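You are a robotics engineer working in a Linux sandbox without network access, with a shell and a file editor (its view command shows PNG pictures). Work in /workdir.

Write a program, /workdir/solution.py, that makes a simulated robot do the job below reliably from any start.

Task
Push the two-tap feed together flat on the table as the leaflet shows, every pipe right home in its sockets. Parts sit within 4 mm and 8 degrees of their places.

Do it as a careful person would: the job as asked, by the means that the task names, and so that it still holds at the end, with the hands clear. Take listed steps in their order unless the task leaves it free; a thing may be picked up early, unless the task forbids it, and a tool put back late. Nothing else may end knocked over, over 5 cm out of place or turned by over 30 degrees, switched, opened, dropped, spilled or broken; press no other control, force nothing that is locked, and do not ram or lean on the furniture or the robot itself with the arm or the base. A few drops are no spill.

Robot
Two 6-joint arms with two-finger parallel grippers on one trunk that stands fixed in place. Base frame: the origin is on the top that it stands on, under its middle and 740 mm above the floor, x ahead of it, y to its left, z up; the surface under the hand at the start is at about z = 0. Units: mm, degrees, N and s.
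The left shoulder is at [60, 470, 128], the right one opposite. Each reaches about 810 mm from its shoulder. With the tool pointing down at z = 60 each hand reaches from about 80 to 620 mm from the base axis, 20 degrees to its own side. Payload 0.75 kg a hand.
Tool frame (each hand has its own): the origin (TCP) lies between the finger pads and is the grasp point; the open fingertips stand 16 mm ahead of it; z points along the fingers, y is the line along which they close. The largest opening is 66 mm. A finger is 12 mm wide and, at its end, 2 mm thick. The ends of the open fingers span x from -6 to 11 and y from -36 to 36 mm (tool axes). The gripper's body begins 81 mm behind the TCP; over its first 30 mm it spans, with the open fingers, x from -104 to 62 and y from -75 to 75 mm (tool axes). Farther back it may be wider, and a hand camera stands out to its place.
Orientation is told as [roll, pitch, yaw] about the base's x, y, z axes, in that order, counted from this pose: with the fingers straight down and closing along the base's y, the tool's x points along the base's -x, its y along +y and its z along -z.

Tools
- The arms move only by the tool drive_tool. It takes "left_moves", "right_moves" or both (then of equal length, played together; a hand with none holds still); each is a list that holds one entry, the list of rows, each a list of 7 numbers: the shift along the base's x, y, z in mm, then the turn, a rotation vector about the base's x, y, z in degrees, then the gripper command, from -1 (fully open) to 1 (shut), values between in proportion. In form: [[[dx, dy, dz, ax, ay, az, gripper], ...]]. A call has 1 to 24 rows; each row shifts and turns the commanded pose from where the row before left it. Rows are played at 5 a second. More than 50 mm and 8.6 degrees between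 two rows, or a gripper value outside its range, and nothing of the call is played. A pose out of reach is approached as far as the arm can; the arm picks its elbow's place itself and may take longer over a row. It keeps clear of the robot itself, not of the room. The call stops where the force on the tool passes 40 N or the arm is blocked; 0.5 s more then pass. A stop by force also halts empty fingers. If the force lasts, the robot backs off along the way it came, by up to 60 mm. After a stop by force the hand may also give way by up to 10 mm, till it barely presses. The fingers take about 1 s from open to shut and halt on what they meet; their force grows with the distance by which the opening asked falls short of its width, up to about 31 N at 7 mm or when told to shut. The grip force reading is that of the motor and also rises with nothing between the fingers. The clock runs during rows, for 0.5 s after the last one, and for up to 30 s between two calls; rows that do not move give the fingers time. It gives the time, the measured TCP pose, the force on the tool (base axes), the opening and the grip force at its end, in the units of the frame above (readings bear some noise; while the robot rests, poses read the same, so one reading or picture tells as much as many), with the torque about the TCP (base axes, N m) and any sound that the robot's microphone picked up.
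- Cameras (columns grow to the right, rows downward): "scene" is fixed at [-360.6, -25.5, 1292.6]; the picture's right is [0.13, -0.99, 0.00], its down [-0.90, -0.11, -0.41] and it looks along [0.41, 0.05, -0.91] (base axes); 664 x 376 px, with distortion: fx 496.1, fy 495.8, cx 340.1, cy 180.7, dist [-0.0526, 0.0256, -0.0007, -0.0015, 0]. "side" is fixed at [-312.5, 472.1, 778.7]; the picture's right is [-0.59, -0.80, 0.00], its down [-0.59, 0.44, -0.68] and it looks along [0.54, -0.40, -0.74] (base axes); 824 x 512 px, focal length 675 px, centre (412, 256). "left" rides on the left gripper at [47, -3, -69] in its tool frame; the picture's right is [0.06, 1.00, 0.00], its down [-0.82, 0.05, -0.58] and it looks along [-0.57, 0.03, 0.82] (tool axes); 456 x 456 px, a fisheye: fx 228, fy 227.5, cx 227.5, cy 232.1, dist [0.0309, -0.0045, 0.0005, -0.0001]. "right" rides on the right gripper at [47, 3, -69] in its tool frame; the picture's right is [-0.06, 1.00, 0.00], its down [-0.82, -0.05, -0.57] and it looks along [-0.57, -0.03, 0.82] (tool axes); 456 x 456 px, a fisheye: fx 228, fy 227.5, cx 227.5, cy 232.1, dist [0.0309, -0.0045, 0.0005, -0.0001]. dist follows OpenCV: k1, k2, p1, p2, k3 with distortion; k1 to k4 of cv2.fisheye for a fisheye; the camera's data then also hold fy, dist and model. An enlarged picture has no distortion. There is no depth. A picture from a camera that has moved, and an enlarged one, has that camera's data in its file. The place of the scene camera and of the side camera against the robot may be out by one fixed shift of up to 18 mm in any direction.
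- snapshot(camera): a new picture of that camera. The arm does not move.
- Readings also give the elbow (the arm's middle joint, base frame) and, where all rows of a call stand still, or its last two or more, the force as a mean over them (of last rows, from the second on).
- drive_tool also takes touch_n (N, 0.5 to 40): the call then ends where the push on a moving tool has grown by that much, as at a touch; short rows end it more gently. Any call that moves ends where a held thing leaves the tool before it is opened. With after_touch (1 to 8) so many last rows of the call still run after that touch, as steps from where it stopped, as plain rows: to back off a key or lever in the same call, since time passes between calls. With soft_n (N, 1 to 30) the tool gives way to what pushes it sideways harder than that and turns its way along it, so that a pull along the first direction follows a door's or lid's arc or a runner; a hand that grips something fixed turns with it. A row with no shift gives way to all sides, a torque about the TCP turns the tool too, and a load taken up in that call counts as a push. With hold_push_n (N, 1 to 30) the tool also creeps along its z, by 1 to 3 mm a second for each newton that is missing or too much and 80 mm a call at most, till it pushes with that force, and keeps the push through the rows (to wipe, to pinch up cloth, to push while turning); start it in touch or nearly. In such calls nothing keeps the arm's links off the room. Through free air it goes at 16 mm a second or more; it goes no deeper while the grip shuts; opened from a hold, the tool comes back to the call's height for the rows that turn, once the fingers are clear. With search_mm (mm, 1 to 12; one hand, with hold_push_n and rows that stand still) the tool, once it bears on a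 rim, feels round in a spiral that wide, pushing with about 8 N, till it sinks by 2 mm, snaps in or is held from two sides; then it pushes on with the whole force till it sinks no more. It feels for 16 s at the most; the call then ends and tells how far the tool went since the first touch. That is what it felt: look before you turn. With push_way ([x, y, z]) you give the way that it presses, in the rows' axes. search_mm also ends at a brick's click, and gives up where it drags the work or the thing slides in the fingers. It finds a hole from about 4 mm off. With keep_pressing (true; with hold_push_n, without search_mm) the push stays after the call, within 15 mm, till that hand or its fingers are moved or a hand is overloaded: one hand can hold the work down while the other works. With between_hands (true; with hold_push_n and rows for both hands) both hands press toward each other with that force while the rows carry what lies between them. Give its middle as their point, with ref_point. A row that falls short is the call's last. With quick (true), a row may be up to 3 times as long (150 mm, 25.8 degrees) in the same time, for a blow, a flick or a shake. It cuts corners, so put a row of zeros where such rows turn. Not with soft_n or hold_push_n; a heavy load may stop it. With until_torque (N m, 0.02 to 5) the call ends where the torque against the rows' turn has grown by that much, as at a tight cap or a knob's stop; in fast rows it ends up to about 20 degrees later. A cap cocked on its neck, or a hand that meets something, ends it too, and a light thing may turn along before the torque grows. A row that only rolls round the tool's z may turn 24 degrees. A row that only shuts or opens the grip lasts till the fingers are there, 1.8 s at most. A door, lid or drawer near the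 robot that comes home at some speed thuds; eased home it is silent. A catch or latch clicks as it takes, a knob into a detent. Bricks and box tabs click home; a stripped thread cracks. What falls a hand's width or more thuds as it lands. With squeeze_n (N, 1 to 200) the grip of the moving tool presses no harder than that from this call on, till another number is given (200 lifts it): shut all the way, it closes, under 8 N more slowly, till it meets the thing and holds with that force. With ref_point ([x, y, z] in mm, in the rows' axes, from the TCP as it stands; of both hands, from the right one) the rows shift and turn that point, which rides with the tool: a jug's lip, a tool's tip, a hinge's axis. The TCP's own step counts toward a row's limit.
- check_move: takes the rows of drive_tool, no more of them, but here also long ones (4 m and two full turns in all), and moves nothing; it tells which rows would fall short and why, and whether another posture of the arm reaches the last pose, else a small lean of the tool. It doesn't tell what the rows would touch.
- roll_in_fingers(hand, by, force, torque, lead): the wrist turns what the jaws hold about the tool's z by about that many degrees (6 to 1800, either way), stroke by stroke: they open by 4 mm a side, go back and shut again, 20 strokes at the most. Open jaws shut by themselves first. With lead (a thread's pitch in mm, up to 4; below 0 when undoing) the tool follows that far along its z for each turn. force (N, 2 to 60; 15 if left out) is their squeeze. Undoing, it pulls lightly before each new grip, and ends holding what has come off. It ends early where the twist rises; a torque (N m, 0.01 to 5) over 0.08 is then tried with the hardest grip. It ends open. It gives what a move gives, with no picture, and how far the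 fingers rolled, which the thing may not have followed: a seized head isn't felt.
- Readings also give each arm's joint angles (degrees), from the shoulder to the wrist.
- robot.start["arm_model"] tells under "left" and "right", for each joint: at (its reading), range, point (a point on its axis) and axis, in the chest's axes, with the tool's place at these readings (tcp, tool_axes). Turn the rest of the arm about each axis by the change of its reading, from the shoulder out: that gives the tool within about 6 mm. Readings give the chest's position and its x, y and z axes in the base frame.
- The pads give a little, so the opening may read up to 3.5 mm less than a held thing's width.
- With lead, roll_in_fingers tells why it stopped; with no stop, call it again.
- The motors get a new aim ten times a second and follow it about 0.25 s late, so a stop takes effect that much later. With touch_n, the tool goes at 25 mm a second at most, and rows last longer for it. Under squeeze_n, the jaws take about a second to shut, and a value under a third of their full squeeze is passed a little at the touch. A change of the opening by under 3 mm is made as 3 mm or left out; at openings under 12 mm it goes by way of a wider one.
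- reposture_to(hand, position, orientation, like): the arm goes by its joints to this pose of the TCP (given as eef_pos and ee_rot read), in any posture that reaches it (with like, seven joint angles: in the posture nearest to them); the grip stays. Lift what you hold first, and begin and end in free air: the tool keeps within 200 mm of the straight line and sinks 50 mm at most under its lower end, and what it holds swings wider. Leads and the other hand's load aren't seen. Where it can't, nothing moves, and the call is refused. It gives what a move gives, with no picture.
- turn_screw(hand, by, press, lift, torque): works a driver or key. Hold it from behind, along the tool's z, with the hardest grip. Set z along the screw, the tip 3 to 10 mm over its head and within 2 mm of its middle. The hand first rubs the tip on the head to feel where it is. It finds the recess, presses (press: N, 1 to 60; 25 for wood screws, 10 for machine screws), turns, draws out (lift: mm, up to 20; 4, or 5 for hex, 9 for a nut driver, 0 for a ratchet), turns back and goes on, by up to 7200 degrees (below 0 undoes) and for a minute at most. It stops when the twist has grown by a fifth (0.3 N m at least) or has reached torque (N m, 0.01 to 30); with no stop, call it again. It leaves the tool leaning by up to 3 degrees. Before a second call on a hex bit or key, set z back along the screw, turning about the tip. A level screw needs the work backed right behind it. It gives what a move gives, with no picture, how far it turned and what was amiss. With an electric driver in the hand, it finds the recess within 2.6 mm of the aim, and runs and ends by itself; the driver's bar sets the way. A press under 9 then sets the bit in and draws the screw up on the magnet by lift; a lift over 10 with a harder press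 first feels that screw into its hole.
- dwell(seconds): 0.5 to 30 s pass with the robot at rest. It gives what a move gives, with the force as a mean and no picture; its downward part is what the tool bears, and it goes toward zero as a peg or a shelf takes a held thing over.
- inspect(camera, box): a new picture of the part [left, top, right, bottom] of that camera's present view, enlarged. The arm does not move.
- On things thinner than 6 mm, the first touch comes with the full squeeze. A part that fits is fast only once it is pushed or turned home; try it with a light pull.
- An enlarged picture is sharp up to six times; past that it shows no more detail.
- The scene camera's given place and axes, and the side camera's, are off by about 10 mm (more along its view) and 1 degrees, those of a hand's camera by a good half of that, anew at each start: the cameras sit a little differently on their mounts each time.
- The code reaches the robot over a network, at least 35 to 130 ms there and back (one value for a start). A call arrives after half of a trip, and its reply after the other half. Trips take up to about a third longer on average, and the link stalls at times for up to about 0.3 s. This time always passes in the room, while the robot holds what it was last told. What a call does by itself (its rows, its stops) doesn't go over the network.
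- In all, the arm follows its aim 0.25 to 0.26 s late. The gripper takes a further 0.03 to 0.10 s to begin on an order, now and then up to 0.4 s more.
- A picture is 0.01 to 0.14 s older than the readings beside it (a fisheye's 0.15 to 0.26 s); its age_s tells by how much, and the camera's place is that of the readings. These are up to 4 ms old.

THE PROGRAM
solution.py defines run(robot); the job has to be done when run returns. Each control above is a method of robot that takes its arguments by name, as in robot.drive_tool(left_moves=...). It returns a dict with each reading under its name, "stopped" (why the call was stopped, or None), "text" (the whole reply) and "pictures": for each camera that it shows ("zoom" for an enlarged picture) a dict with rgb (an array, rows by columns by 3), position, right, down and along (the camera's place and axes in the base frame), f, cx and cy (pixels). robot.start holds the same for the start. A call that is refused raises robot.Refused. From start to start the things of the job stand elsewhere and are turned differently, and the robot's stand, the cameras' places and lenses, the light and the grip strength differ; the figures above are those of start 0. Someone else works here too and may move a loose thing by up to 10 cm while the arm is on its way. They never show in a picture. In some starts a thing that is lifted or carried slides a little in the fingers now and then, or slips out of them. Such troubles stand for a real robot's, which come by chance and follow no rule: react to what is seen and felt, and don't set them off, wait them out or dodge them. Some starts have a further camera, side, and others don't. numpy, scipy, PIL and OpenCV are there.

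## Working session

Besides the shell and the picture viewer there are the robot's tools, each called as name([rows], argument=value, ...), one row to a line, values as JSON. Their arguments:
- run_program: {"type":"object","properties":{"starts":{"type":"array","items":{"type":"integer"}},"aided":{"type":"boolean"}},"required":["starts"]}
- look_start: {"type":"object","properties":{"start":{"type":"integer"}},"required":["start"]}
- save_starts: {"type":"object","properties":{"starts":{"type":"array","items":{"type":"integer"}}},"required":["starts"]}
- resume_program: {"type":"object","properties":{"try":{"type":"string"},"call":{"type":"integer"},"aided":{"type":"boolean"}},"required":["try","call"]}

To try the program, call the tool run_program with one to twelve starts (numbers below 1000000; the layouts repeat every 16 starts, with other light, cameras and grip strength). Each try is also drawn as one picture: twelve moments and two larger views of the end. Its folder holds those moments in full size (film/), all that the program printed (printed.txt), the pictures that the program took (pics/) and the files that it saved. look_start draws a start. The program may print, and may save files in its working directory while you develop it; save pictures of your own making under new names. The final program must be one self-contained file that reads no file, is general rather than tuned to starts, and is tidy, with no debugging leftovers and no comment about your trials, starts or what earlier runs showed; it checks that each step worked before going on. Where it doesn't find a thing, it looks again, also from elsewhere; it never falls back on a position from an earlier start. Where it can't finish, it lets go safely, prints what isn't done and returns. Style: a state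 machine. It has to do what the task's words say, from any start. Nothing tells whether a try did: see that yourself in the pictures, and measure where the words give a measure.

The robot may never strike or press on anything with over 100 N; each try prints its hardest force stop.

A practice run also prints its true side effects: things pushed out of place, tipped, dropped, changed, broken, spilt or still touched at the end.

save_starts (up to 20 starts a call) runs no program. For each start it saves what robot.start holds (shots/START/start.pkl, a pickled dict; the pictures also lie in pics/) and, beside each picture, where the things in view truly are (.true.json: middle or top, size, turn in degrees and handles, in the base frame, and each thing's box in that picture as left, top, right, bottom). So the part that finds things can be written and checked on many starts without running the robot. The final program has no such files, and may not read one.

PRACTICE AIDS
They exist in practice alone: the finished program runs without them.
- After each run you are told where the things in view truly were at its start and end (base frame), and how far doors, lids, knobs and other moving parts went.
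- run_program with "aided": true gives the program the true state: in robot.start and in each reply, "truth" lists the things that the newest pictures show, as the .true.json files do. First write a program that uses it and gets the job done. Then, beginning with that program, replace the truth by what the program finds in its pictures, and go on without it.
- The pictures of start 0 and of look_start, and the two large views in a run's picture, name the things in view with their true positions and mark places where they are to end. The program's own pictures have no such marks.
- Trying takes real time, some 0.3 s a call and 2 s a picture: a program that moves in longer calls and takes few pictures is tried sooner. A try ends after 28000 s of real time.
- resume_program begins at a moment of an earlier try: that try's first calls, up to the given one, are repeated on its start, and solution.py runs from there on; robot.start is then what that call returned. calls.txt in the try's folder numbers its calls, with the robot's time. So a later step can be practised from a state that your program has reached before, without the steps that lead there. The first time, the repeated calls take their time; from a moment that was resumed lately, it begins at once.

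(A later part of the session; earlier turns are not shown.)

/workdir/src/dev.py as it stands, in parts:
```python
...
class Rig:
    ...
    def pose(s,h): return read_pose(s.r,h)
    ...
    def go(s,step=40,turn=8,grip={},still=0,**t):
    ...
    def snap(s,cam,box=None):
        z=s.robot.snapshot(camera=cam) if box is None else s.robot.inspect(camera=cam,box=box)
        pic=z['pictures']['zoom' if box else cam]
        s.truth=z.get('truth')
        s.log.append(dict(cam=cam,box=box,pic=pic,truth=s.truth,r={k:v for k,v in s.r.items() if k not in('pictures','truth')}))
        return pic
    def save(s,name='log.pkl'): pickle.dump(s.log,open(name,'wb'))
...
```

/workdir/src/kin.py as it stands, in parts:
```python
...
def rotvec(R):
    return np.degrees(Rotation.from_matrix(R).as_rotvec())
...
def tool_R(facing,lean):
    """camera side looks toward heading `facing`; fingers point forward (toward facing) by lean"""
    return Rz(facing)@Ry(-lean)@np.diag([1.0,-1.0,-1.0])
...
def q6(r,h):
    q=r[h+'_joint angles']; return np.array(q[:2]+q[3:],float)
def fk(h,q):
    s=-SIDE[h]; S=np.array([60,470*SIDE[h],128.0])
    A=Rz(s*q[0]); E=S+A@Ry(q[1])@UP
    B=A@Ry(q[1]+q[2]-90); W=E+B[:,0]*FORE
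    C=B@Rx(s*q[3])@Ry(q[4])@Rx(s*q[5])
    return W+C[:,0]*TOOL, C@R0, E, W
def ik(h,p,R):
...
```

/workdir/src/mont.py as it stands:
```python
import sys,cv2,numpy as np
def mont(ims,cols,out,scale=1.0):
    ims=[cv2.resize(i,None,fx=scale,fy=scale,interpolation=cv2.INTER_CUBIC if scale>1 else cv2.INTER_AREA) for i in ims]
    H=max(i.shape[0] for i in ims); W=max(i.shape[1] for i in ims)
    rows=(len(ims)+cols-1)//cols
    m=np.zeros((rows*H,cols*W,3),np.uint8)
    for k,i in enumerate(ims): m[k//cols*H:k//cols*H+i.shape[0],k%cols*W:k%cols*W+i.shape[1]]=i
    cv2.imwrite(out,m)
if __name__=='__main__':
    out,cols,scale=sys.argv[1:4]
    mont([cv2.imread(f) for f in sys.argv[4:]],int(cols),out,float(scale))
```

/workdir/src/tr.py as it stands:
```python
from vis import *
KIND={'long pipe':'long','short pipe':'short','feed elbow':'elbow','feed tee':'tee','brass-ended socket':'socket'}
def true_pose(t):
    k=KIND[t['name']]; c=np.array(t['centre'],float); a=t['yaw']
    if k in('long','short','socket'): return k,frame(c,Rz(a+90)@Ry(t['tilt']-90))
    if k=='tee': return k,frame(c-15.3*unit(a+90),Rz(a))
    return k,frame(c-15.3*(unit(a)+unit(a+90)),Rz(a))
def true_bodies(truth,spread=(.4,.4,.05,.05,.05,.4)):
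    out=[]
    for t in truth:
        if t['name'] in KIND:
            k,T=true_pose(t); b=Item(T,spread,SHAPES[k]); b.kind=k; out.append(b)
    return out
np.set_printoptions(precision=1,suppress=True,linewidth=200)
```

View /workdir/tmp/a.png

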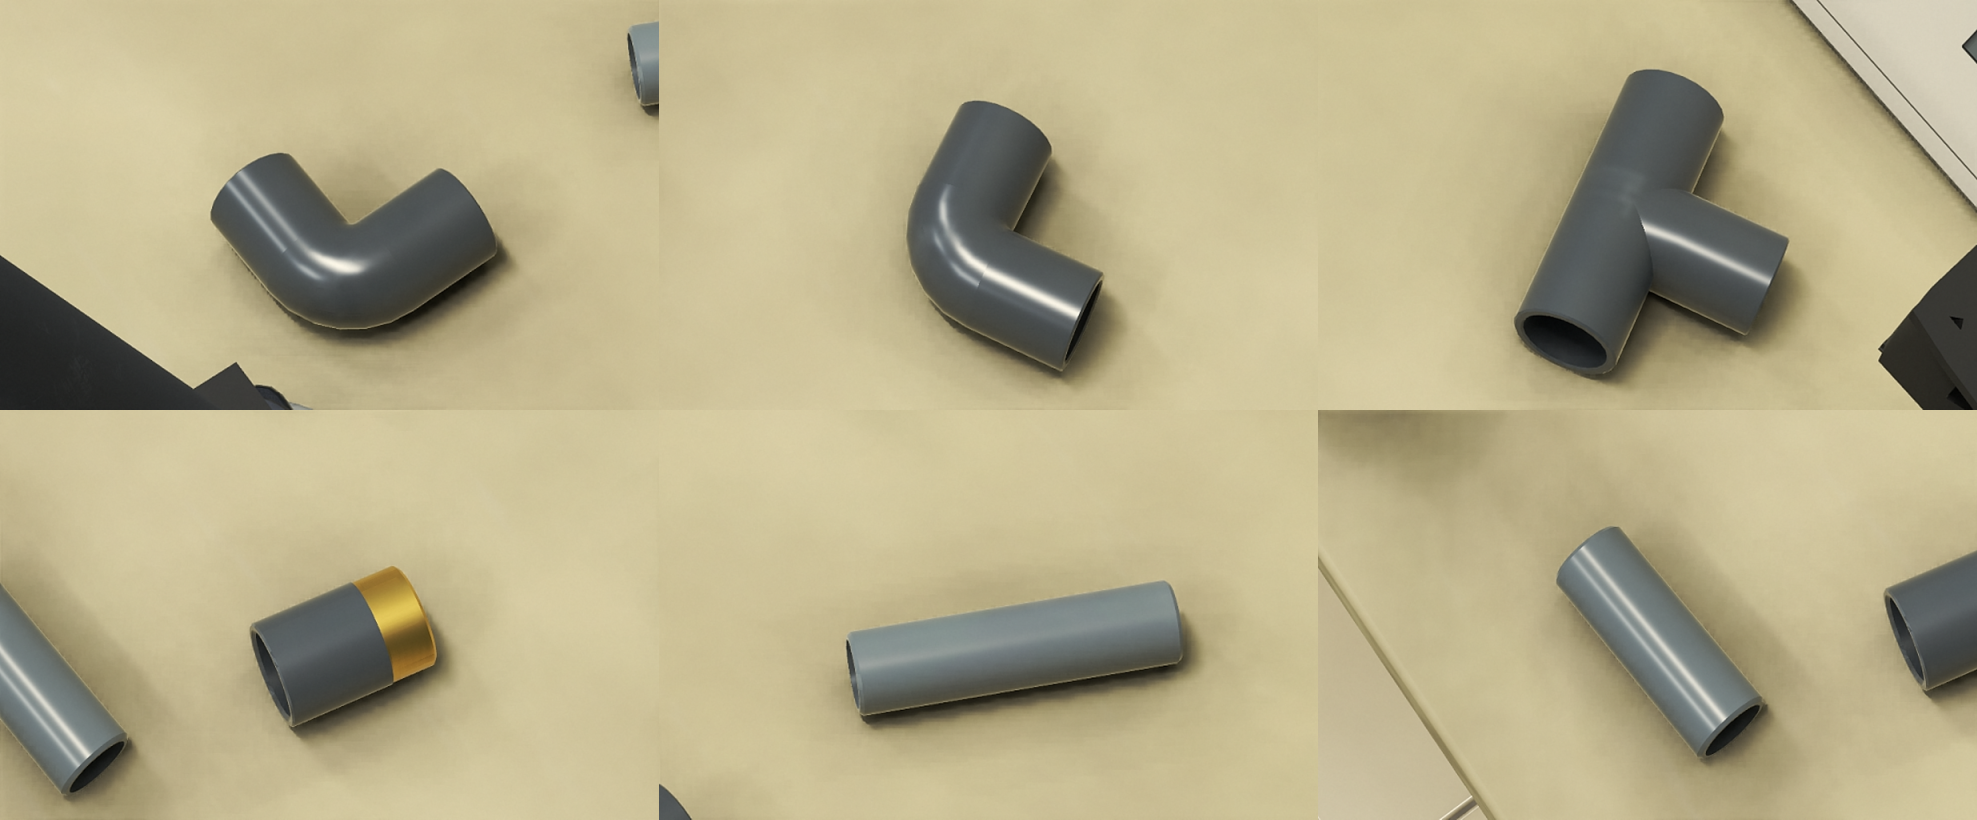

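View /workdir/tmp/b.png

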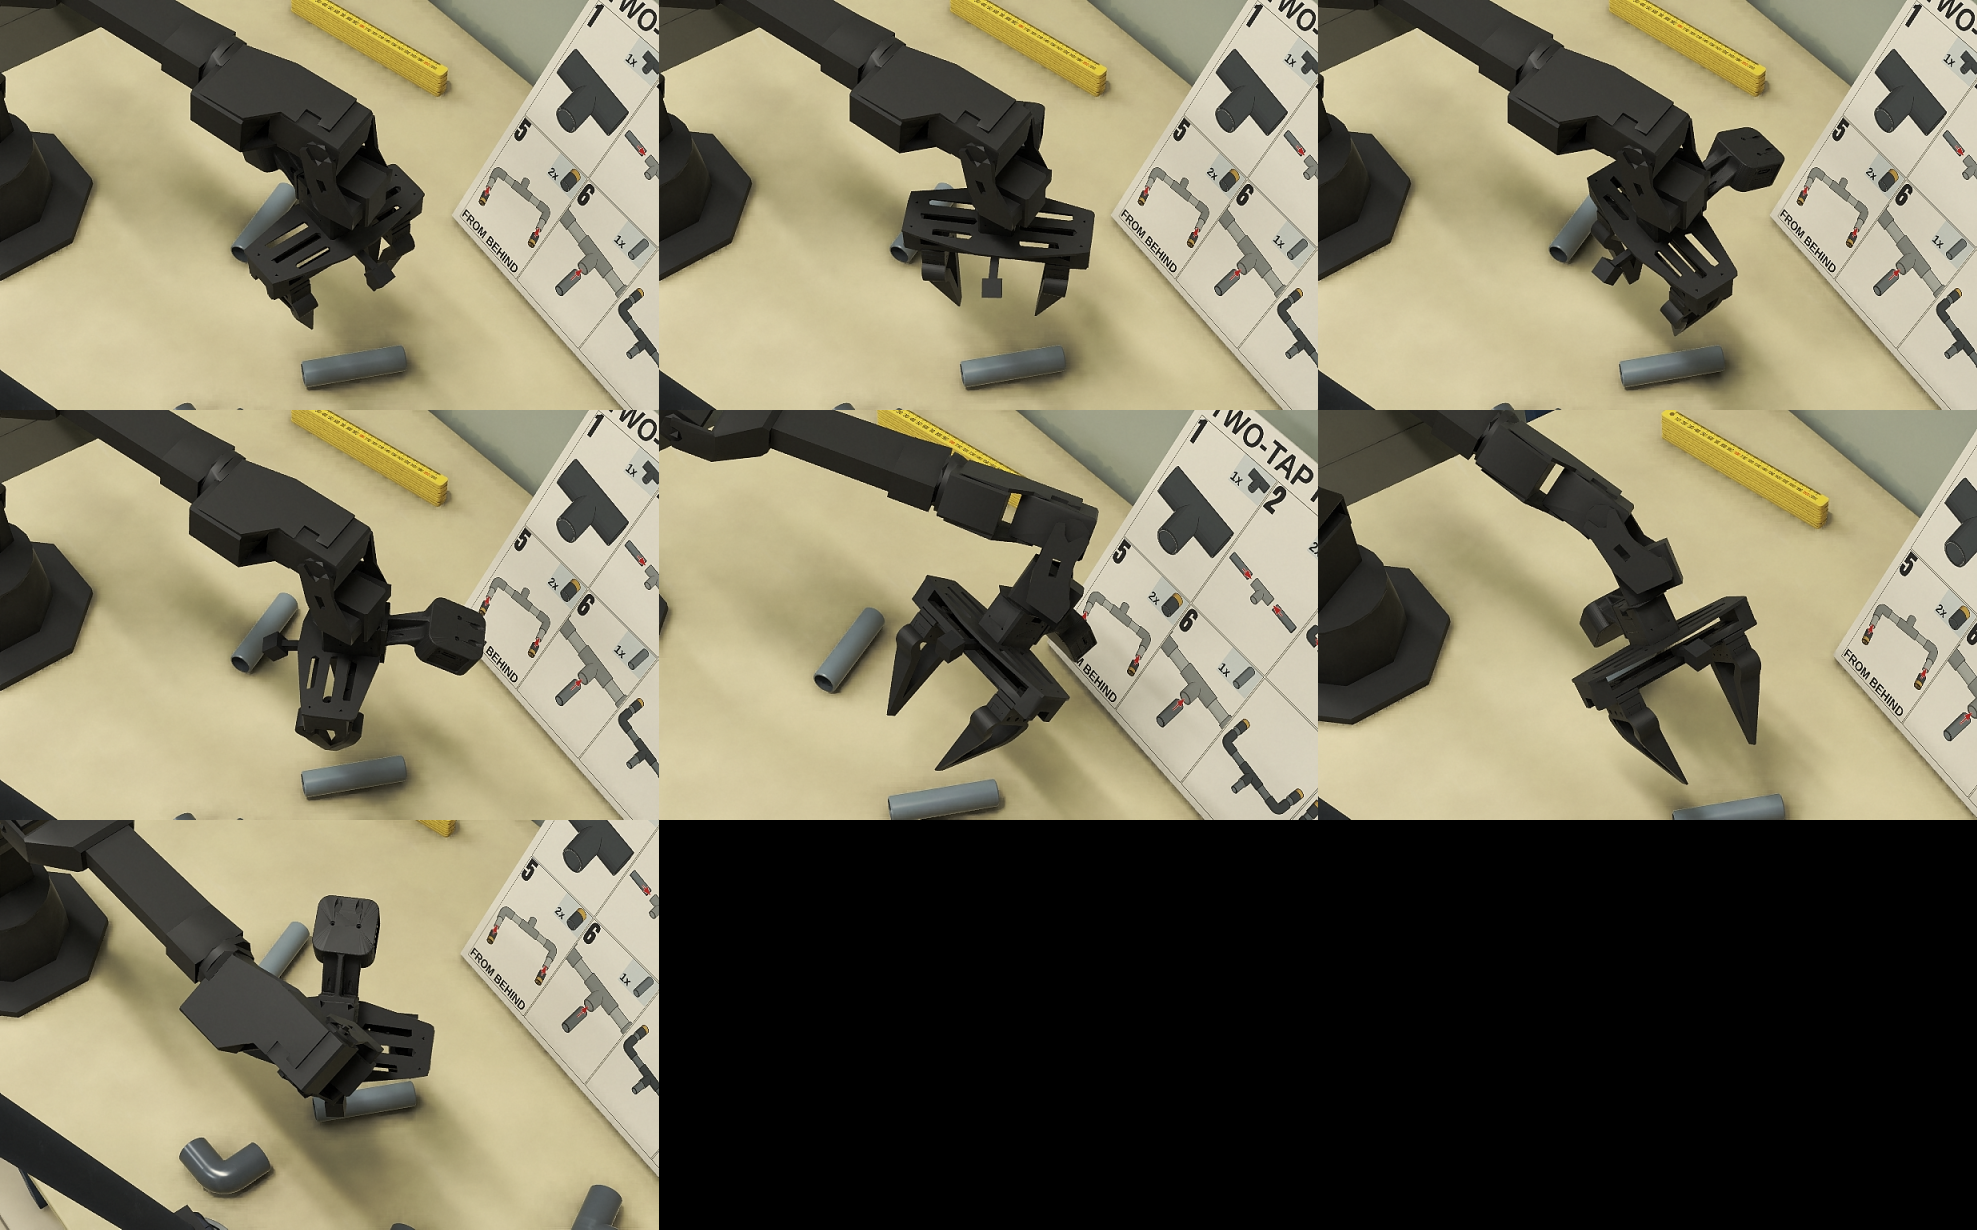

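```bash
cd /workdir; python3 - <<'E'
import pickle,sys,numpy as np
np.set_printoptions(precision=2,suppress=True,linewidth=220)
S=pickle.load(open('runs/011_start15/steps.pkl','rb'))
for j in range(6):
    c=np.array([s[1][j] for s in S if s[0]==j]); m=np.array([s[2][j] for s in S if s[0]==j])
    print(j+1,'cmd',c);print('  mea',m)
M=np.array([s[2] for s in S])
print(M[0:19].T)
E
sed -n 1,12p runs/011_start15/calls.txt; cat shots/0/pics/000_left.json; python3 -c "
import pickle
s=pickle.load(open('/workdir/shots/0/start.pkl','rb'));print(s.keys());print(s['text'][:1500])"
```

```text
1 cmd [ 0.25  0.5   0.75  1.    1.25  1.5   1.25  1.    0.75  0.5   0.25  0.   -0.25 -0.5  -0.75 -1.   -1.25 -1.5   0.  ]
  mea [ 0.22  0.32  0.59  0.95  1.13  1.37  1.35  1.21  0.87  0.61  0.33  0.2  -0.15 -0.37 -0.77 -1.03 -1.22 -1.42 -0.15]
2 cmd [ 0.25  0.5   0.75  1.    1.25  1.5   1.25  1.    0.75  0.5   0.25  0.   -0.25 -0.5  -0.75 -1.   -1.25 -1.5   0.  ]
  mea [ 0.37  0.47  0.89  1.03  1.2   1.69  1.71  1.69  1.65  1.62  1.54  1.34  1.09  0.78  0.55  0.39  0.08 -0.13 -0.04]
3 cmd [ 0.25  0.5   0.75  1.    1.25  1.5   1.25  1.    0.75  0.5   0.25  0.   -0.25 -0.5  -0.75 -1.   -1.25 -1.5   0.  ]
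  mea [-0.73 -0.7  -0.44 -0.15  0.02  0.45  0.42  0.39  0.37  0.13 -0.31 -0.48 -1.03 -1.03 -1.39 -1.53 -1.74 -1.85 -1.27]
4 cmd [ 0.5  1.   1.5  2.   2.5  3.   2.5  2.   1.5  1.   0.5  0.  -0.5 -1.  -1.5 -2.  -2.5 -3.   0. ]
  mea [-1.2  -1.06  0.05  0.2   0.47  1.35  1.5   0.65 -0.19 -0.11 -1.16 -1.2  -1.94 -2.14 -2.87 -2.87 -3.48 -4.19 -1.08]
5 cmd [ 0.5  1.   1.5  2.   2.5  3.   2.5  2.   1.5  1.   0.5  0.  -0.5 -1.  -1.5 -2.  -2.5 -3.   0. ]
  mea [ 2.2   3.17  3.37  4.24  4.41  5.25  4.73  4.44  4.21  3.81  3.    2.72  1.74  1.4   1.11  0.89  0.21 -0.56  2.07]
6 cmd [ 0.5  1.   1.5  2.   2.5  3.   2.5  2.   1.5  1.   0.5  0.  -0.5 -1.  -1.5 -2.  -2.5 -3.   0. ]
  mea [ 2.38  1.72  1.79  2.8   3.58  3.62  3.62  3.36  2.91  2.42  2.14  1.4   1.12  0.63  0.04 -0.39 -0.99 -1.45  1.63]
[[ 0.22  0.32  0.59  0.95  1.13  1.37  1.35  1.21  0.87  0.61  0.33  0.2  -0.15 -0.37 -0.77 -1.03 -1.22 -1.42 -0.15]
 [-0.05  0.08  0.12  0.22  0.19  0.18  0.2   0.26  0.28  0.28  0.27  0.26  0.3   0.3   0.32  0.36  0.32  0.31  0.32]
 [-1.08 -1.05 -1.09 -1.06 -1.03 -0.95 -0.95 -1.   -1.03 -0.98 -1.04 -0.99 -0.99 -0.9  -0.95 -0.97 -0.92 -0.95 -0.85]
 [-1.79 -1.78 -1.83 -1.97 -1.86 -1.71 -1.62 -1.98 -1.76 -1.37 -1.31 -1.57 -1.59 -1.58 -1.16 -1.24 -1.28 -1.68 -1.62]
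 [ 2.45  2.39  2.49  2.41  2.46  2.19  2.2   2.2   2.28  2.21  2.31  2.3   2.26  2.16  2.32  2.16  2.13  2.28  2.07]
 [ 1.9   1.59  1.78  2.03  2.02  1.73  1.55  1.99  1.49  1.47  1.08  1.55  1.6   1.38  1.12  1.23  1.07  1.7   1.52]]
1 3.1 s drive_tool
2 4.3 s drive_tool
3 6.0 s drive_tool
4 6.1 s snapshot
5 7.9 s drive_tool
6 8.1 s snapshot
7 10.0 s drive_tool
8 10.1 s snapshot
9 11.9 s drive_tool
10 12.1 s snapshot
11 13.9 s drive_tool
12 14.0 s snapshot
{"position": [346.1, 303.1, 290.6], "right": [-0.0602, 0.9982, 0.0057], "down": [0.8236, 0.0465, 0.5652], "along": [0.564, 0.0388, -0.8249], "f": 228.0, "cx": 227.5, "cy": 232.1, "fy": 227.5, "dist": [0.0309, -0.0045, 0.0005, -0.0001], "model": "fisheye", "age_s": 0.188}dict_keys(['stopped', 'text', 't', 'left_eef_pos', 'left_ee_rot', 'left_contact_force', 'left_moment', 'left_grip_width', 'left_grip_force', 'left_joint angles', 'left_elbow', 'right_eef_pos', 'right_ee_rot', 'right_contact_force', 'right_moment', 'right_grip_width', 'right_grip_force', 'right_joint angles', 'right_elbow', 'chest position', 'chest axes', 'pictures', 'arm_model'])
t: 0.0
left_eef_pos: [392.5, 305.7, 221.5]
left_ee_rot: [0.3, 0.7, -0.1]
left_contact_force: [-0.6, -1.0, 0.1]
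left_moment: [0.0, -0.01, 0.02]
left_grip_width: 66.0
left_grip_force: 0.0
left_joint angles: [26.3, 2.7, 0.0, 88.0, 0.0, 90.1, 26.2]
left_elbow: [125.9, 437.0, 425.1]
right_eef_pos: [288.4, -15.5, 219.7]
right_ee_rot: [-0.9, 0.4, 0.1]
right_contact_force: [-0.7, -0.7, 0.5]
right_moment: [0.03, 0.01, 0.02]
right_grip_width: 66.0
right_grip_force: 0.2
right_joint angles: [63.3, 35.8, 0.0, 38.2, 0.1, 107.0, 63.1]
right_elbow: [160.0, -270.0, 336.9]
chest position: [0.1, 0.2, 128.2]
chest axes: [[1.0, -0.0002, 0.0], [0.0002, 1.0, 0.0], [0.0, 0.0, 1.0]]
```

```bash
cd /workdir; python3 - <<'E'
import pickle,sys
sys.path.insert(0,'src')
from mont import *
ims=[]
for s in range(16):
    st=pickle.load(open(f'shots/{s}/start.pkl','rb'))
    ims.append(st['pictures']['scene']['rgb'][...,::-1].copy())
    print(s,[ (k,v['rgb'].shape[:2]) for k,v in st['pictures'].items()], st['pictures']['scene']['position'], st['left_eef_pos'],st['right_eef_pos'])
mont(ims,4,'tmp/a.png',0.72)
E
```

```text
0 [('scene', (376, 664)), ('right', (456, 456)), ('left', (456, 456)), ('side', (512, 824))] [-360.6  -25.5 1292.6] [392.5, 305.7, 221.5] [288.4, -15.5, 219.7]
1 [('scene', (376, 664)), ('right', (456, 456)), ('left', (456, 456)), ('side', (512, 824))] [ 343.3 -222.   999.9] [315.8, 158.1, 221.1] [321.2, -145.5, 264.6]
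2 [('scene', (376, 664)), ('right', (456, 456)), ('left', (456, 456)), ('side', (512, 824))] [-140.3 -334.2 1285.1] [318.7, 151.0, 221.0] [341.0, -89.5, 220.5]
3 [('scene', (376, 664)), ('right', (456, 456)), ('left', (456, 456)), ('side', (512, 824))] [  -6.6  -20.8 1020.2] [331.8, 117.8, 220.5] [264.6, -112.4, 221.3]
4 [('scene', (376, 664)), ('right', (456, 456)), ('left', (456, 456)), ('side', (512, 824))] [ 316.9  152.2 1025.7] [322.6, 142.6, 221.1] [319.8, -147.3, 258.8]
5 [('scene', (376, 664)), ('right', (456, 456)), ('left', (456, 456)), ('side', (512, 824))] [ 547.3  -35.7 1382.6] [396.8, 471.3, 282.6] [373.3, -336.6, 288.2]
6 [('scene', (376, 664)), ('right', (456, 456)), ('left', (456, 456)), ('side', (512, 824))] [  36.3  -10.3 1032.2] [315.6, 157.2, 250.7] [337.8, -101.8, 251.3]
7 [('scene', (376, 664)), ('right', (456, 456)), ('left', (456, 456)), ('side', (512, 824))] [-117.2  306.8 1029.6] [396.1, 306.1, 221.8] [350.5, -38.6, 219.7]
8 [('scene', (376, 664)), ('right', (456, 456)), ('left', (456, 456)), ('side', (512, 824))] [ 253.3 -256.  1025.8] [287.7, 5.7, 219.5] [382.3, -311.9, 221.6]
9 [('scene', (376, 664)), ('right', (456, 456)), ('left', (456, 456)), ('side', (512, 824))] [ -32.    72.7 1021.2] [335.1, 110.9, 260.5] [292.4, -198.1, 271.2]
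10 [('scene', (376, 664)), ('right', (456, 456)), ('left', (456, 456)), ('side', (512, 824))] [-29.9  17.5 993.1] [371.7, 188.2, 221.2] [280.3, -69.6, 271.3]
11 [('scene', (376, 664)), ('right', (456, 456)), ('left', (456, 456)), ('side', (512, 824))] [ -30.6 -289.3  953.5] [351.2, 30.4, 219.0] [412.4, -368.8, 248.3]
12 [('scene', (376, 664)), ('right', (456, 456)), ('left', (456, 456)), ('side', (512, 824))] [-168.7  -80.6  986.3] [340.9, 89.3, 220.1] [300.9, -184.5, 278.5]
13 [('scene', (376, 664)), ('right', (456, 456)), ('left', (456, 456)), ('side', (512, 824))] [ -41.8 -244.  1017.8] [288.2, 9.8, 219.8] [363.7, -376.3, 285.5]
14 [('scene', (376, 664)), ('right', (456, 456)), ('left', (456, 456)), ('side', (512, 824))] [-297.7   -3.2 1277.5] [332.6, 116.5, 220.4] [300.4, -185.3, 298.5]
15 [('scene', (376, 664)), ('right', (456, 456)), ('left', (456, 456)), ('side', (512, 824))] [ -66.6  324.4 1034.2] [395.6, 469.6, 203.6] [289.4, -302.6, 347.9]
```

View /workdir/tmp/a.png

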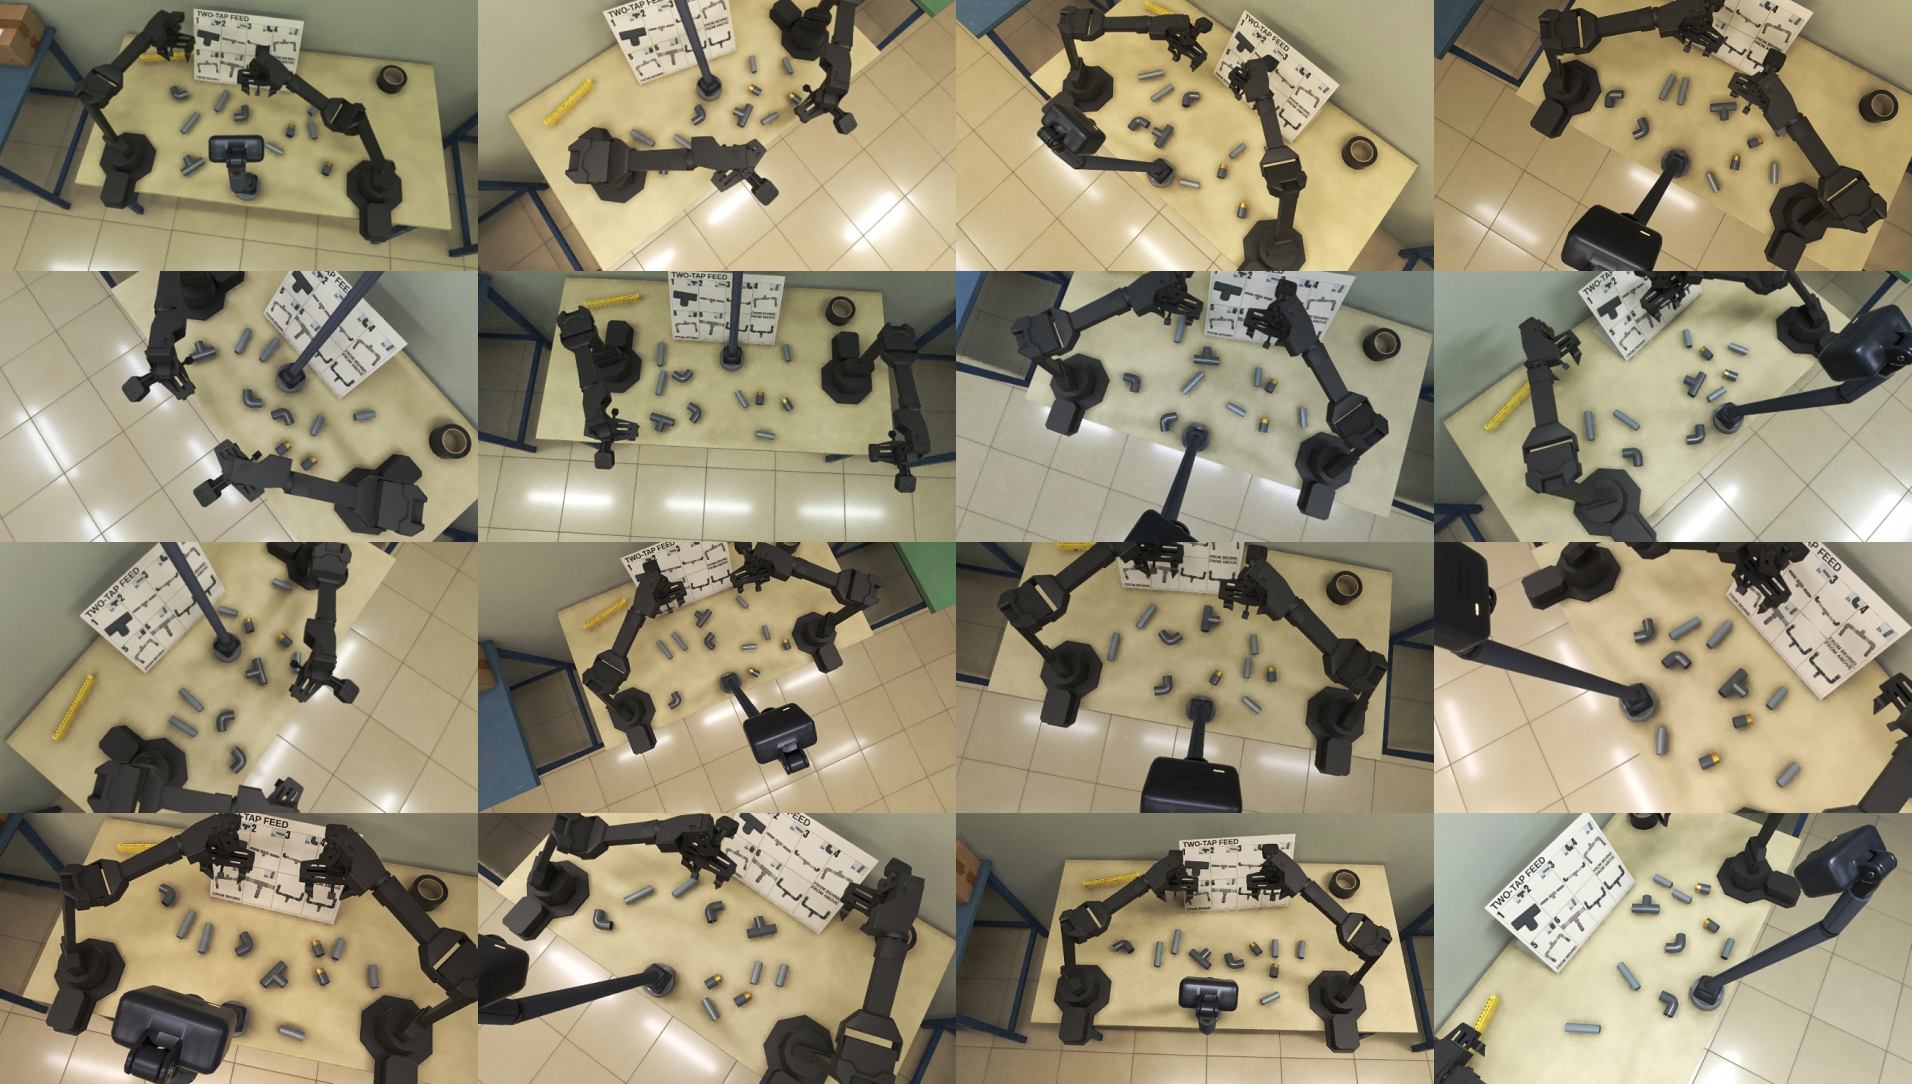

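```bash
cd /workdir; cat > solution.py <<'E'
import sys; sys.path.insert(0,'/workdir/src')
from dev import *
from tr import *
def run(robot):
    g=Rig(robot); rng=np.random.default_rng(0); out=[]
    B=np.array([.13,.6,.4,.3,.2,.4])
    g.go(left=(np.array([200,200,150.]),tool_R(270,25)),right=(np.array([200,-380,260.]),tool_R(180,0)))
    g.go(left=(np.array([150,110,100.]),tool_R(270,25)))
    q0=ik('left',*g.cmd['left'])
    g.go(left=(np.array([150,100,65.]),tool_R(270,25)),still=1)
    qc=ik('left',*g.cmd['left']); u=np.clip(qc-q0,-B,B)
    home=g.pose('left')
    for k in range(14):
        tgt=home[0]+rng.uniform(-3,3,3); qt=ik('left',tgt,home[1])
        for it in range(3):
            d=qt-q6(g.r,'left'); s=np.where(np.abs(d)>.06,np.sign(d),0)
            D=np.where(s!=0,d+B*s-u,0); u=np.clip(u+D,-B,B); qc=qc+D
            g.go(left=fk('left',qc)[:2],still=1)
            p,R=g.pose('left'); print(k,it,'err',p-tgt,rotvec(R@home[1].T),'dq',np.round(qt-q6(g.r,'left'),2).tolist())
            out.append(dict(qc=qc.copy(),q=q6(g.r,'left'),p=p,R=R,tgt=tgt,F=g.r['left_contact_force']))
            if it==2:
                g.snap('left')
    for k in range(4):
        g.r=robot.dwell(seconds=2); print(g.pose('left')[0],g.r['left_ee_rot'],g.r['left_joint angles'])
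    for j in range(6):
        for a in list(np.arange(1,9)*.25)+list(2-np.arange(1,9)*.25):
            q=qc.copy(); q[j]+=a; g.go(left=fk('left',q)[:2],still=1)
            out.append(dict(j=j,qc=q,q=q6(g.r,'left'),p=g.pose('left')[0],R=g.pose('left')[1],F=g.r['left_contact_force']))
    pickle.dump(out,open('steps.pkl','wb')); g.save()
E
```

```text
(no output)
```

run_program(starts=[15], aided=true)

```text
start 15: the program ran to its end; ended at 160 s after 159 calls; force stops 0; side effects: none; picture: runs/012_start15/film.png
truly, at the start (base frame, mm): feed tee middle [322.0, -193.0, 16.0], turned -155.0 degrees; long pipe middle [241.0, 60.0, 13.0], turned -116.0 degrees; feed elbow middle [91.0, 82.0, 16.0], turned 2.0 degrees; short pipe middle [230.0, -282.0, 13.0], turned -95.0 degrees; brass-ended socket middle [89.0, -222.0, 16.0], turned -104.0 degrees; long pipe middle [277.0, 261.0, 13.0], turned -66.0 degrees; feed elbow middle [163.0, -108.0, 16.0], turned -63.0 degrees; short pipe middle [319.0, -309.0, 13.0], turned -95.0 degrees; brass-ended socket middle [177.0, -346.0, 16.0], turned -78.0 degrees; short pipe middle [6.0, -171.0, 13.0], turned -146.0 degrees; folding rule middle [538.0, 420.0, 17.0], turned -78.0 degrees; two-tap feed leaflet middle [524.0, -64.0, 133.0], turned -95.0 degrees
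truly, at the end (base frame, mm): feed tee middle [322.0, -193.0, 16.0], turned -155.0 degrees; long pipe middle [241.0, 60.0, 13.0], turned -116.0 degrees; feed elbow middle [91.0, 82.0, 16.0], turned 2.0 degrees; short pipe middle [230.0, -282.0, 13.0], turned -95.0 degrees; brass-ended socket middle [89.0, -222.0, 16.0], turned -104.0 degrees; long pipe middle [277.0, 261.0, 13.0], turned -66.0 degrees; feed elbow middle [163.0, -108.0, 16.0], turned -63.0 degrees; short pipe middle [319.0, -309.0, 13.0], turned -95.0 degrees; brass-ended socket middle [177.0, -346.0, 16.0], turned -78.0 degrees; short pipe middle [6.0, -171.0, 13.0], turned -146.0 degrees; two-tap feed leaflet middle [524.0, -64.0, 133.0], turned -95.0 degrees
-0.3  0.7 -1. ] [ 0.2 -0.2  0.1] dq [-0.19, -0.01, -0.24, 0.54, 0.21, -0.56]
5 2 err [-1.  -1.1 -0.2] [-0.1  0.  -0.3] dq [-0.19, -0.21, 0.06, -0.16, 0.21, 0.34]
6 0 err [0.6 0.5 0.5] [0.1 0.4 0.6] dq [0.22, 0.03, 0.05, -0.18, -0.21, -0.36]
6 1 err [ 1.  -1.6  1.9] [-0.2 -0.5 -0.7] dq [0.12, -0.07, 0.35, 0.02, -0.01, 0.84]
6 2 err [-0.6  1.5  0.5] [-0.1 -0.1  0.2] dq [-0.18, 0.33, -0.45, 0.32, 0.29, -0.56]
7 0 err [1.  0.3 1.6] [ 0.1 -0.1 -0.5] dq [0.23, 0.09, 0.2, -0.2, -0.45, 0.9]
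7 1 err [ 0.2  0.3 -0.6] [0.1 0.3 0.5] dq [0.03, -0.11, -0.0, -0.2, 0.05, -0.3]
7 2 err [-0.6  0.6 -0.2] [-0.  -0.2 -0.6] dq [0.03, 0.09, -0.2, -0.2, 0.15, 0.8]
8 0 err [ 0.  -0.1 -0.4] [0.1 0.3 0.9] dq [-0.01, -0.24, 0.09, 0.19, 0.05, -1.01]
8 1 err [ 0.  -0.1  1.8] [-0.1 -0.1 -0.1] dq [-0.01, 0.16, 0.09, 0.09, -0.15, -0.11]
8 2 err [-0.4 -0.1 -0.7] [-0.3  0.2 -0.2] dq [0.09, -0.04, -0.21, -0.91, 0.45, 0.99]
9 0 err [ 0.3  1.1 -1. ] [ 0.5 -0.5 -0.2] dq [-0.21, -0.17, 0.09, 0.98, -0.21, -0.64]
9 1 err [-0.2 -0.2  1.8] [-0.1 -0.1  0. ] dq [-0.01, 0.23, -0.01, 0.08, -0.01, -0.04]
9 2 err [-0.3 -0.  -1.1] [0.2 0.5 0.4] dq [0.09, -0.27, -0.01, -0.42, -0.01, -0.04]
10 0 err [-0.   0.3  0.4] [ 0.1 -0.2 -0.1] dq [-0.09, 0.1, 0.01, 0.43, 0.04, -0.19]
10 1 err [-1.2 -0.3  0.2] [-0.   0.2 -0.2] dq [-0.09, -0.0, 0.01, -0.37, 0.04, 0.41]
10 2 err [ 0.6  0.6 -0.4] [0.1 0.2 0.6] dq [0.11, -0.1, 0.01, -0.07, 0.04, -0.39]
11 0 err [1.3 1.6 1.1] [ 0.3 -0.5 -0.3] dq [0.03, 0.25, -0.03, 0.81, -0.27, -0.13]
11 1 err [-0.3  0.1 -0.7] [0.1 0.4 0.1] dq [0.03, -0.15, -0.03, -0.49, 0.03, 0.27]
11 2 err [ 1.1 -0.1  1.4] [-0.1 -0.1  0.6] dq [0.03, 0.15, -0.03, 0.31, 0.13, -0.73]
12 0 err [-0.1  0.3 -0.1] [ 0.3 -0.3 -0.8] dq [-0.04, -0.12, 0.17, 0.08, -0.34, 0.75]
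12 1 err [-0.9 -1.8  1.6] [-0.6  0.5  0.9] dq [-0.04, 0.08, -0.03, -0.72, 0.46, -0.35]
12 2 err [-1.4  1.7 -2. ] [ 0.6 -0.1 -1. ] dq [-0.04, -0.12, -0.13, -0.12, -0.34, 1.05]
13 0 err [ 1.4 -0.3  1.3] [0.1 0.1 0.7] dq [0.11, -0.01, 0.26, 0.37, -0.26, -0.79]
13 1 err [-0.9 -0.2 -0.8] [-0.2 -0.2  0.4] dq [-0.29, -0.01, -0.34, 0.37, 0.74, -0.69]
13 2 err [-0.6 -0.6  1.1] [ 0.   0.3 -0.3] dq [0.11, -0.01, 0.26, -0.73, -0.36, 0.81]
[150.  101.   68.9] [0.6, 23.5, 89.9] [72.3, 0.2, 0.0, 125.7, 14.3, 32.6, 151.5]
[150.  100.6  69.4] [0.6, 23.6, 89.9] [72.3, 0.2, 0.0, 125.6, 14.3, 32.6, 151.5]
[150.2 100.3  69.5] [0.6, 23.6, 89.9] [72.3, 0.2, 0.0, 125.6, 14.3, 32.6, 151.5]
[150.3 100.1  69.6] [0.6, 23.6, 89.9] [72.3, 0.2, 0.0, 125.5, 14.2, 32.6, 151.5]
```

```bash
cd /workdir; python3 - <<'E'
import pickle,sys,numpy as np
sys.path.insert(0,'src')
from kin import *
np.set_printoptions(precision=2,suppress=True,linewidth=220)
S=pickle.load(open('runs/012_start15/steps.pkl','rb'))
T=[s for s in S if 'j' in s]
for j in range(6):
    c=np.array([s['qc'][j] for s in T if s['j']==j]); m=np.array([s['q'][j] for s in T if s['j']==j])
    print(j+1,'cmd',c-c[-1]);print('  mea',m-c[-1])
print(np.array([s['q'] for s in T if s['j']==0]).T)
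print(np.array([s['q'] for s in T if s['j']==2]).T)
print(np.array([s['p']-fk('left',s['q'])[0] for s in T if s['j']==0]).T)
print(np.array([rotvec(s['R']@fk('left',s['q'])[1].T) for s in T if s['j']==0]).T)
A=[s for s in S if 'j' not in s]
for j in range(6):
    print(j+1,'c',np.array([s['qc'][j]-A[0]['qc'][j] for s in A[:24]]));print('  m',np.array([s['q'][j]-A[0]['qc'][j] for s in A[:24]]))
E
```

```text
1 cmd [0.25 0.5  0.75 1.   1.25 1.5  1.75 2.   1.75 1.5  1.25 1.   0.75 0.5  0.25 0.  ]
  mea [0.15 0.45 0.75 0.75 0.95 1.25 1.65 1.85 1.85 1.75 1.25 0.95 0.85 0.75 0.45 0.05]
2 cmd [0.25 0.5  0.75 1.   1.25 1.5  1.75 2.   1.75 1.5  1.25 1.   0.75 0.5  0.25 0.  ]
  mea [0.28 0.48 0.68 0.98 1.28 1.48 1.68 1.88 1.98 1.98 1.98 1.88 1.78 1.58 1.28 1.18]
3 cmd [0.25 0.5  0.75 1.   1.25 1.5  1.75 2.   1.75 1.5  1.25 1.   0.75 0.5  0.25 0.  ]
  mea [-0.76 -0.46 -0.36  0.04  0.14  0.54  0.64  1.14  1.14  1.04  0.94  0.34  0.34 -0.06 -0.16 -0.46]
4 cmd [0.25 0.5  0.75 1.   1.25 1.5  1.75 2.   1.75 1.5  1.25 1.   0.75 0.5  0.25 0.  ]
  mea [-1.02 -1.02 -0.72 -0.72 -0.52 -0.52  0.28  0.28  0.38  0.38  0.08  0.08  0.08 -0.52 -0.62 -1.82]
5 cmd [0.25 0.5  0.75 1.   1.25 1.5  1.75 2.   1.75 1.5  1.25 1.   0.75 0.5  0.25 0.  ]
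  mea [2.14 2.24 2.74 2.74 3.24 3.24 3.94 3.94 3.94 3.94 3.64 3.64 3.64 2.94 2.64 2.64]
6 cmd [0.25 0.5  0.75 1.   1.25 1.5  1.75 2.   1.75 1.5  1.25 1.   0.75 0.5  0.25 0.  ]
  mea [1.83 1.53 1.53 1.53 2.43 2.43 2.43 2.43 2.43 2.43 2.43 2.13 2.33 1.93 1.63 1.33]
[[ 72.3  72.6  72.9  72.9  73.1  73.4  73.8  74.   74.   73.9  73.4  73.1  73.   72.9  72.6  72.2]
 [  0.2   0.2   0.2   0.2   0.2   0.3   0.3   0.3   0.3   0.3   0.3   0.3   0.3   0.3   0.3   0.3]
 [125.5 125.5 125.5 125.5 125.5 125.5 125.5 125.5 125.5 125.5 125.5 125.5 125.5 125.5 125.5 125.5]
 [ 14.2  14.2  14.   14.7  14.7  14.6  14.4  14.3  14.3  14.   14.5  14.7  14.3  14.   14.   14.5]
 [ 32.6  32.6  32.6  32.6  32.6  32.6  32.6  32.6  32.6  32.5  32.5  32.5  32.7  32.7  32.7  32.7]
 [151.6 151.6 151.9 150.9 151.1 151.1 151.5 151.5 151.3 151.6 151.2 150.6 151.4 151.8 151.7 151.3]]
[[ 72.2  72.2  72.2  72.2  72.1  72.1  72.2  72.2  72.2  72.2  72.2  72.2  72.2  72.2  72.   72. ]
 [  1.1   0.9   0.9   0.9   0.9   0.8   0.8   0.8   0.8   0.8   0.8   0.8   0.7   0.7   0.7   0.7]
 [125.5 125.8 125.9 126.3 126.4 126.8 126.9 127.4 127.4 127.3 127.2 126.6 126.6 126.2 126.1 125.8]
 [ 13.9  14.3  14.1  14.1  14.5  14.4  14.   14.5  14.   14.4  14.4  14.3  14.2  14.2  14.6  14.6]
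 [ 32.5  32.5  32.5  32.5  32.4  32.4  32.4  32.2  32.6  32.4  32.4  32.8  32.8  32.8  32.6  32.6]
 [151.9 151.6 151.7 151.7 151.2 151.3 151.7 151.3 151.8 151.4 151.4 151.5 151.5 151.5 150.9 150.9]]
[[-0.08  0.06  0.47 -0.07 -0.37 -0.06  0.4  -0.26 -0.16 -0.07 -0.29  0.09 -0.09 -0.24 -0.08  0.47]
 [ 0.24  0.3   0.3   0.36  0.26  0.22  0.23 -0.17 -0.17  0.35  0.12  0.24  0.01  0.02 -0.14  0.04]
 [ 0.12 -0.08 -0.2   0.03 -0.07  0.44  0.51  0.35  0.35  0.34  0.35  0.18  0.37  0.08  0.18  0.6 ]]
[[ 0.08  0.08  0.13  0.11  0.11 -0.01  0.04  0.01  0.01  0.02  0.05  0.01  0.02  0.04  0.04 -0.03]
 [ 0.11  0.02  0.05  0.09  0.1   0.06  0.05  0.04  0.03 -0.    0.05  0.05  0.04  0.02 -0.04 -0.08]
 [ 0.11  0.05 -0.01  0.12 -0.    0.09  0.14  0.04 -0.03  0.03 -0.02  0.05 -0.05  0.   -0.07  0.03]]
1 c [ 0.    0.    0.    0.96  0.19  0.75 -0.13 -0.24 -0.24 -0.55 -0.19 -0.09  0.16  0.16 -0.24  0.32  0.63  0.17 -0.    0.48  0.6   0.27  0.75  0.75]
  m [ 0.05  0.05 -0.15  1.05  0.25  0.55  0.05 -0.05 -0.15 -0.55 -0.55 -0.35 -0.05  0.05  0.05  0.05  0.55  0.55  0.15  0.25  0.55  0.25  0.45  0.45]
2 c [ 0.   -1.33  0.13 -2.64 -1.32 -2.69 -0.94 -0.94 -2.29 -0.62 -0.45 -0.45 -0.45 -0.45 -0.45 -2.46 -1.07 -1.07 -0.44 -0.44 -1.71 -2.12 -0.84 -2.15]
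  m [ 0.05 -0.35  0.15 -1.55 -1.25 -1.45 -0.85 -0.75 -0.95 -0.65 -0.45 -0.35 -0.35 -0.35 -0.35 -1.35 -1.15 -0.95 -0.35 -0.25 -0.65 -1.15 -0.95 -1.15]
3 c [ 0.    1.14 -0.13  1.24  1.32  0.39  1.33  0.07  1.21  1.7   0.49  0.49 -0.69 -0.69 -0.69  1.47  1.54  0.5   0.25  0.25  1.41  0.21  1.21  1.21]
  m [-0.7  0.1 -0.5  0.   0.2 -0.2  0.4 -0.4 -0.3  0.6  0.2  0.1 -1.1 -1.1 -1.1  0.2  0.5  0.2 -0.1 -0.4  0.4 -0.2  0.   0.2]
4 c [ 0.    0.   -0.7  -1.05  0.09 -0.96  0.13  0.13  0.13  0.63 -0.07 -0.07 -0.41 -0.66  0.3   0.3  -0.76  0.38  0.38 -0.4  -0.4  -0.4  -0.6  -0.81]
  m [-1.3 -1.2 -1.6 -2.5 -1.5 -1.9 -1.4 -1.4 -1.4 -0.8 -0.9 -1.2 -1.3 -1.9 -1.7 -1.2 -2.2 -1.5 -1.3 -1.5 -1.8 -1.6 -1.6 -1.6]
5 c [ 0.    0.53  0.66  1.48  1.48  1.    0.74  1.59  0.74 -0.08  0.6   0.07  1.83  1.08  1.84  0.84  0.45  1.05  0.35  0.14  0.14  1.49  0.64  0.64]
  m [2.55 2.55 2.65 3.45 3.55 3.45 2.75 3.65 3.45 2.35 2.75 2.25 3.95 3.25 3.65 3.45 2.85 2.85 2.75 2.55 2.25 3.65 3.15 3.05]
6 c [ 0.    0.    0.    2.12 -0.16  1.46 -0.69  0.27 -0.88 -1.6  -0.22 -1.24  1.05 -0.16  0.83 -0.53  0.82 -0.54  0.4  -0.77  0.87 -0.03  1.66  0.56]
  m [ 1.06  1.06  0.86  3.66  1.36  2.46  0.96  1.46  0.96 -0.34  0.46 -0.24  1.66  1.06  2.26  1.16  2.26  1.36  1.86  0.66  2.06  1.06  2.26  1.16]
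```

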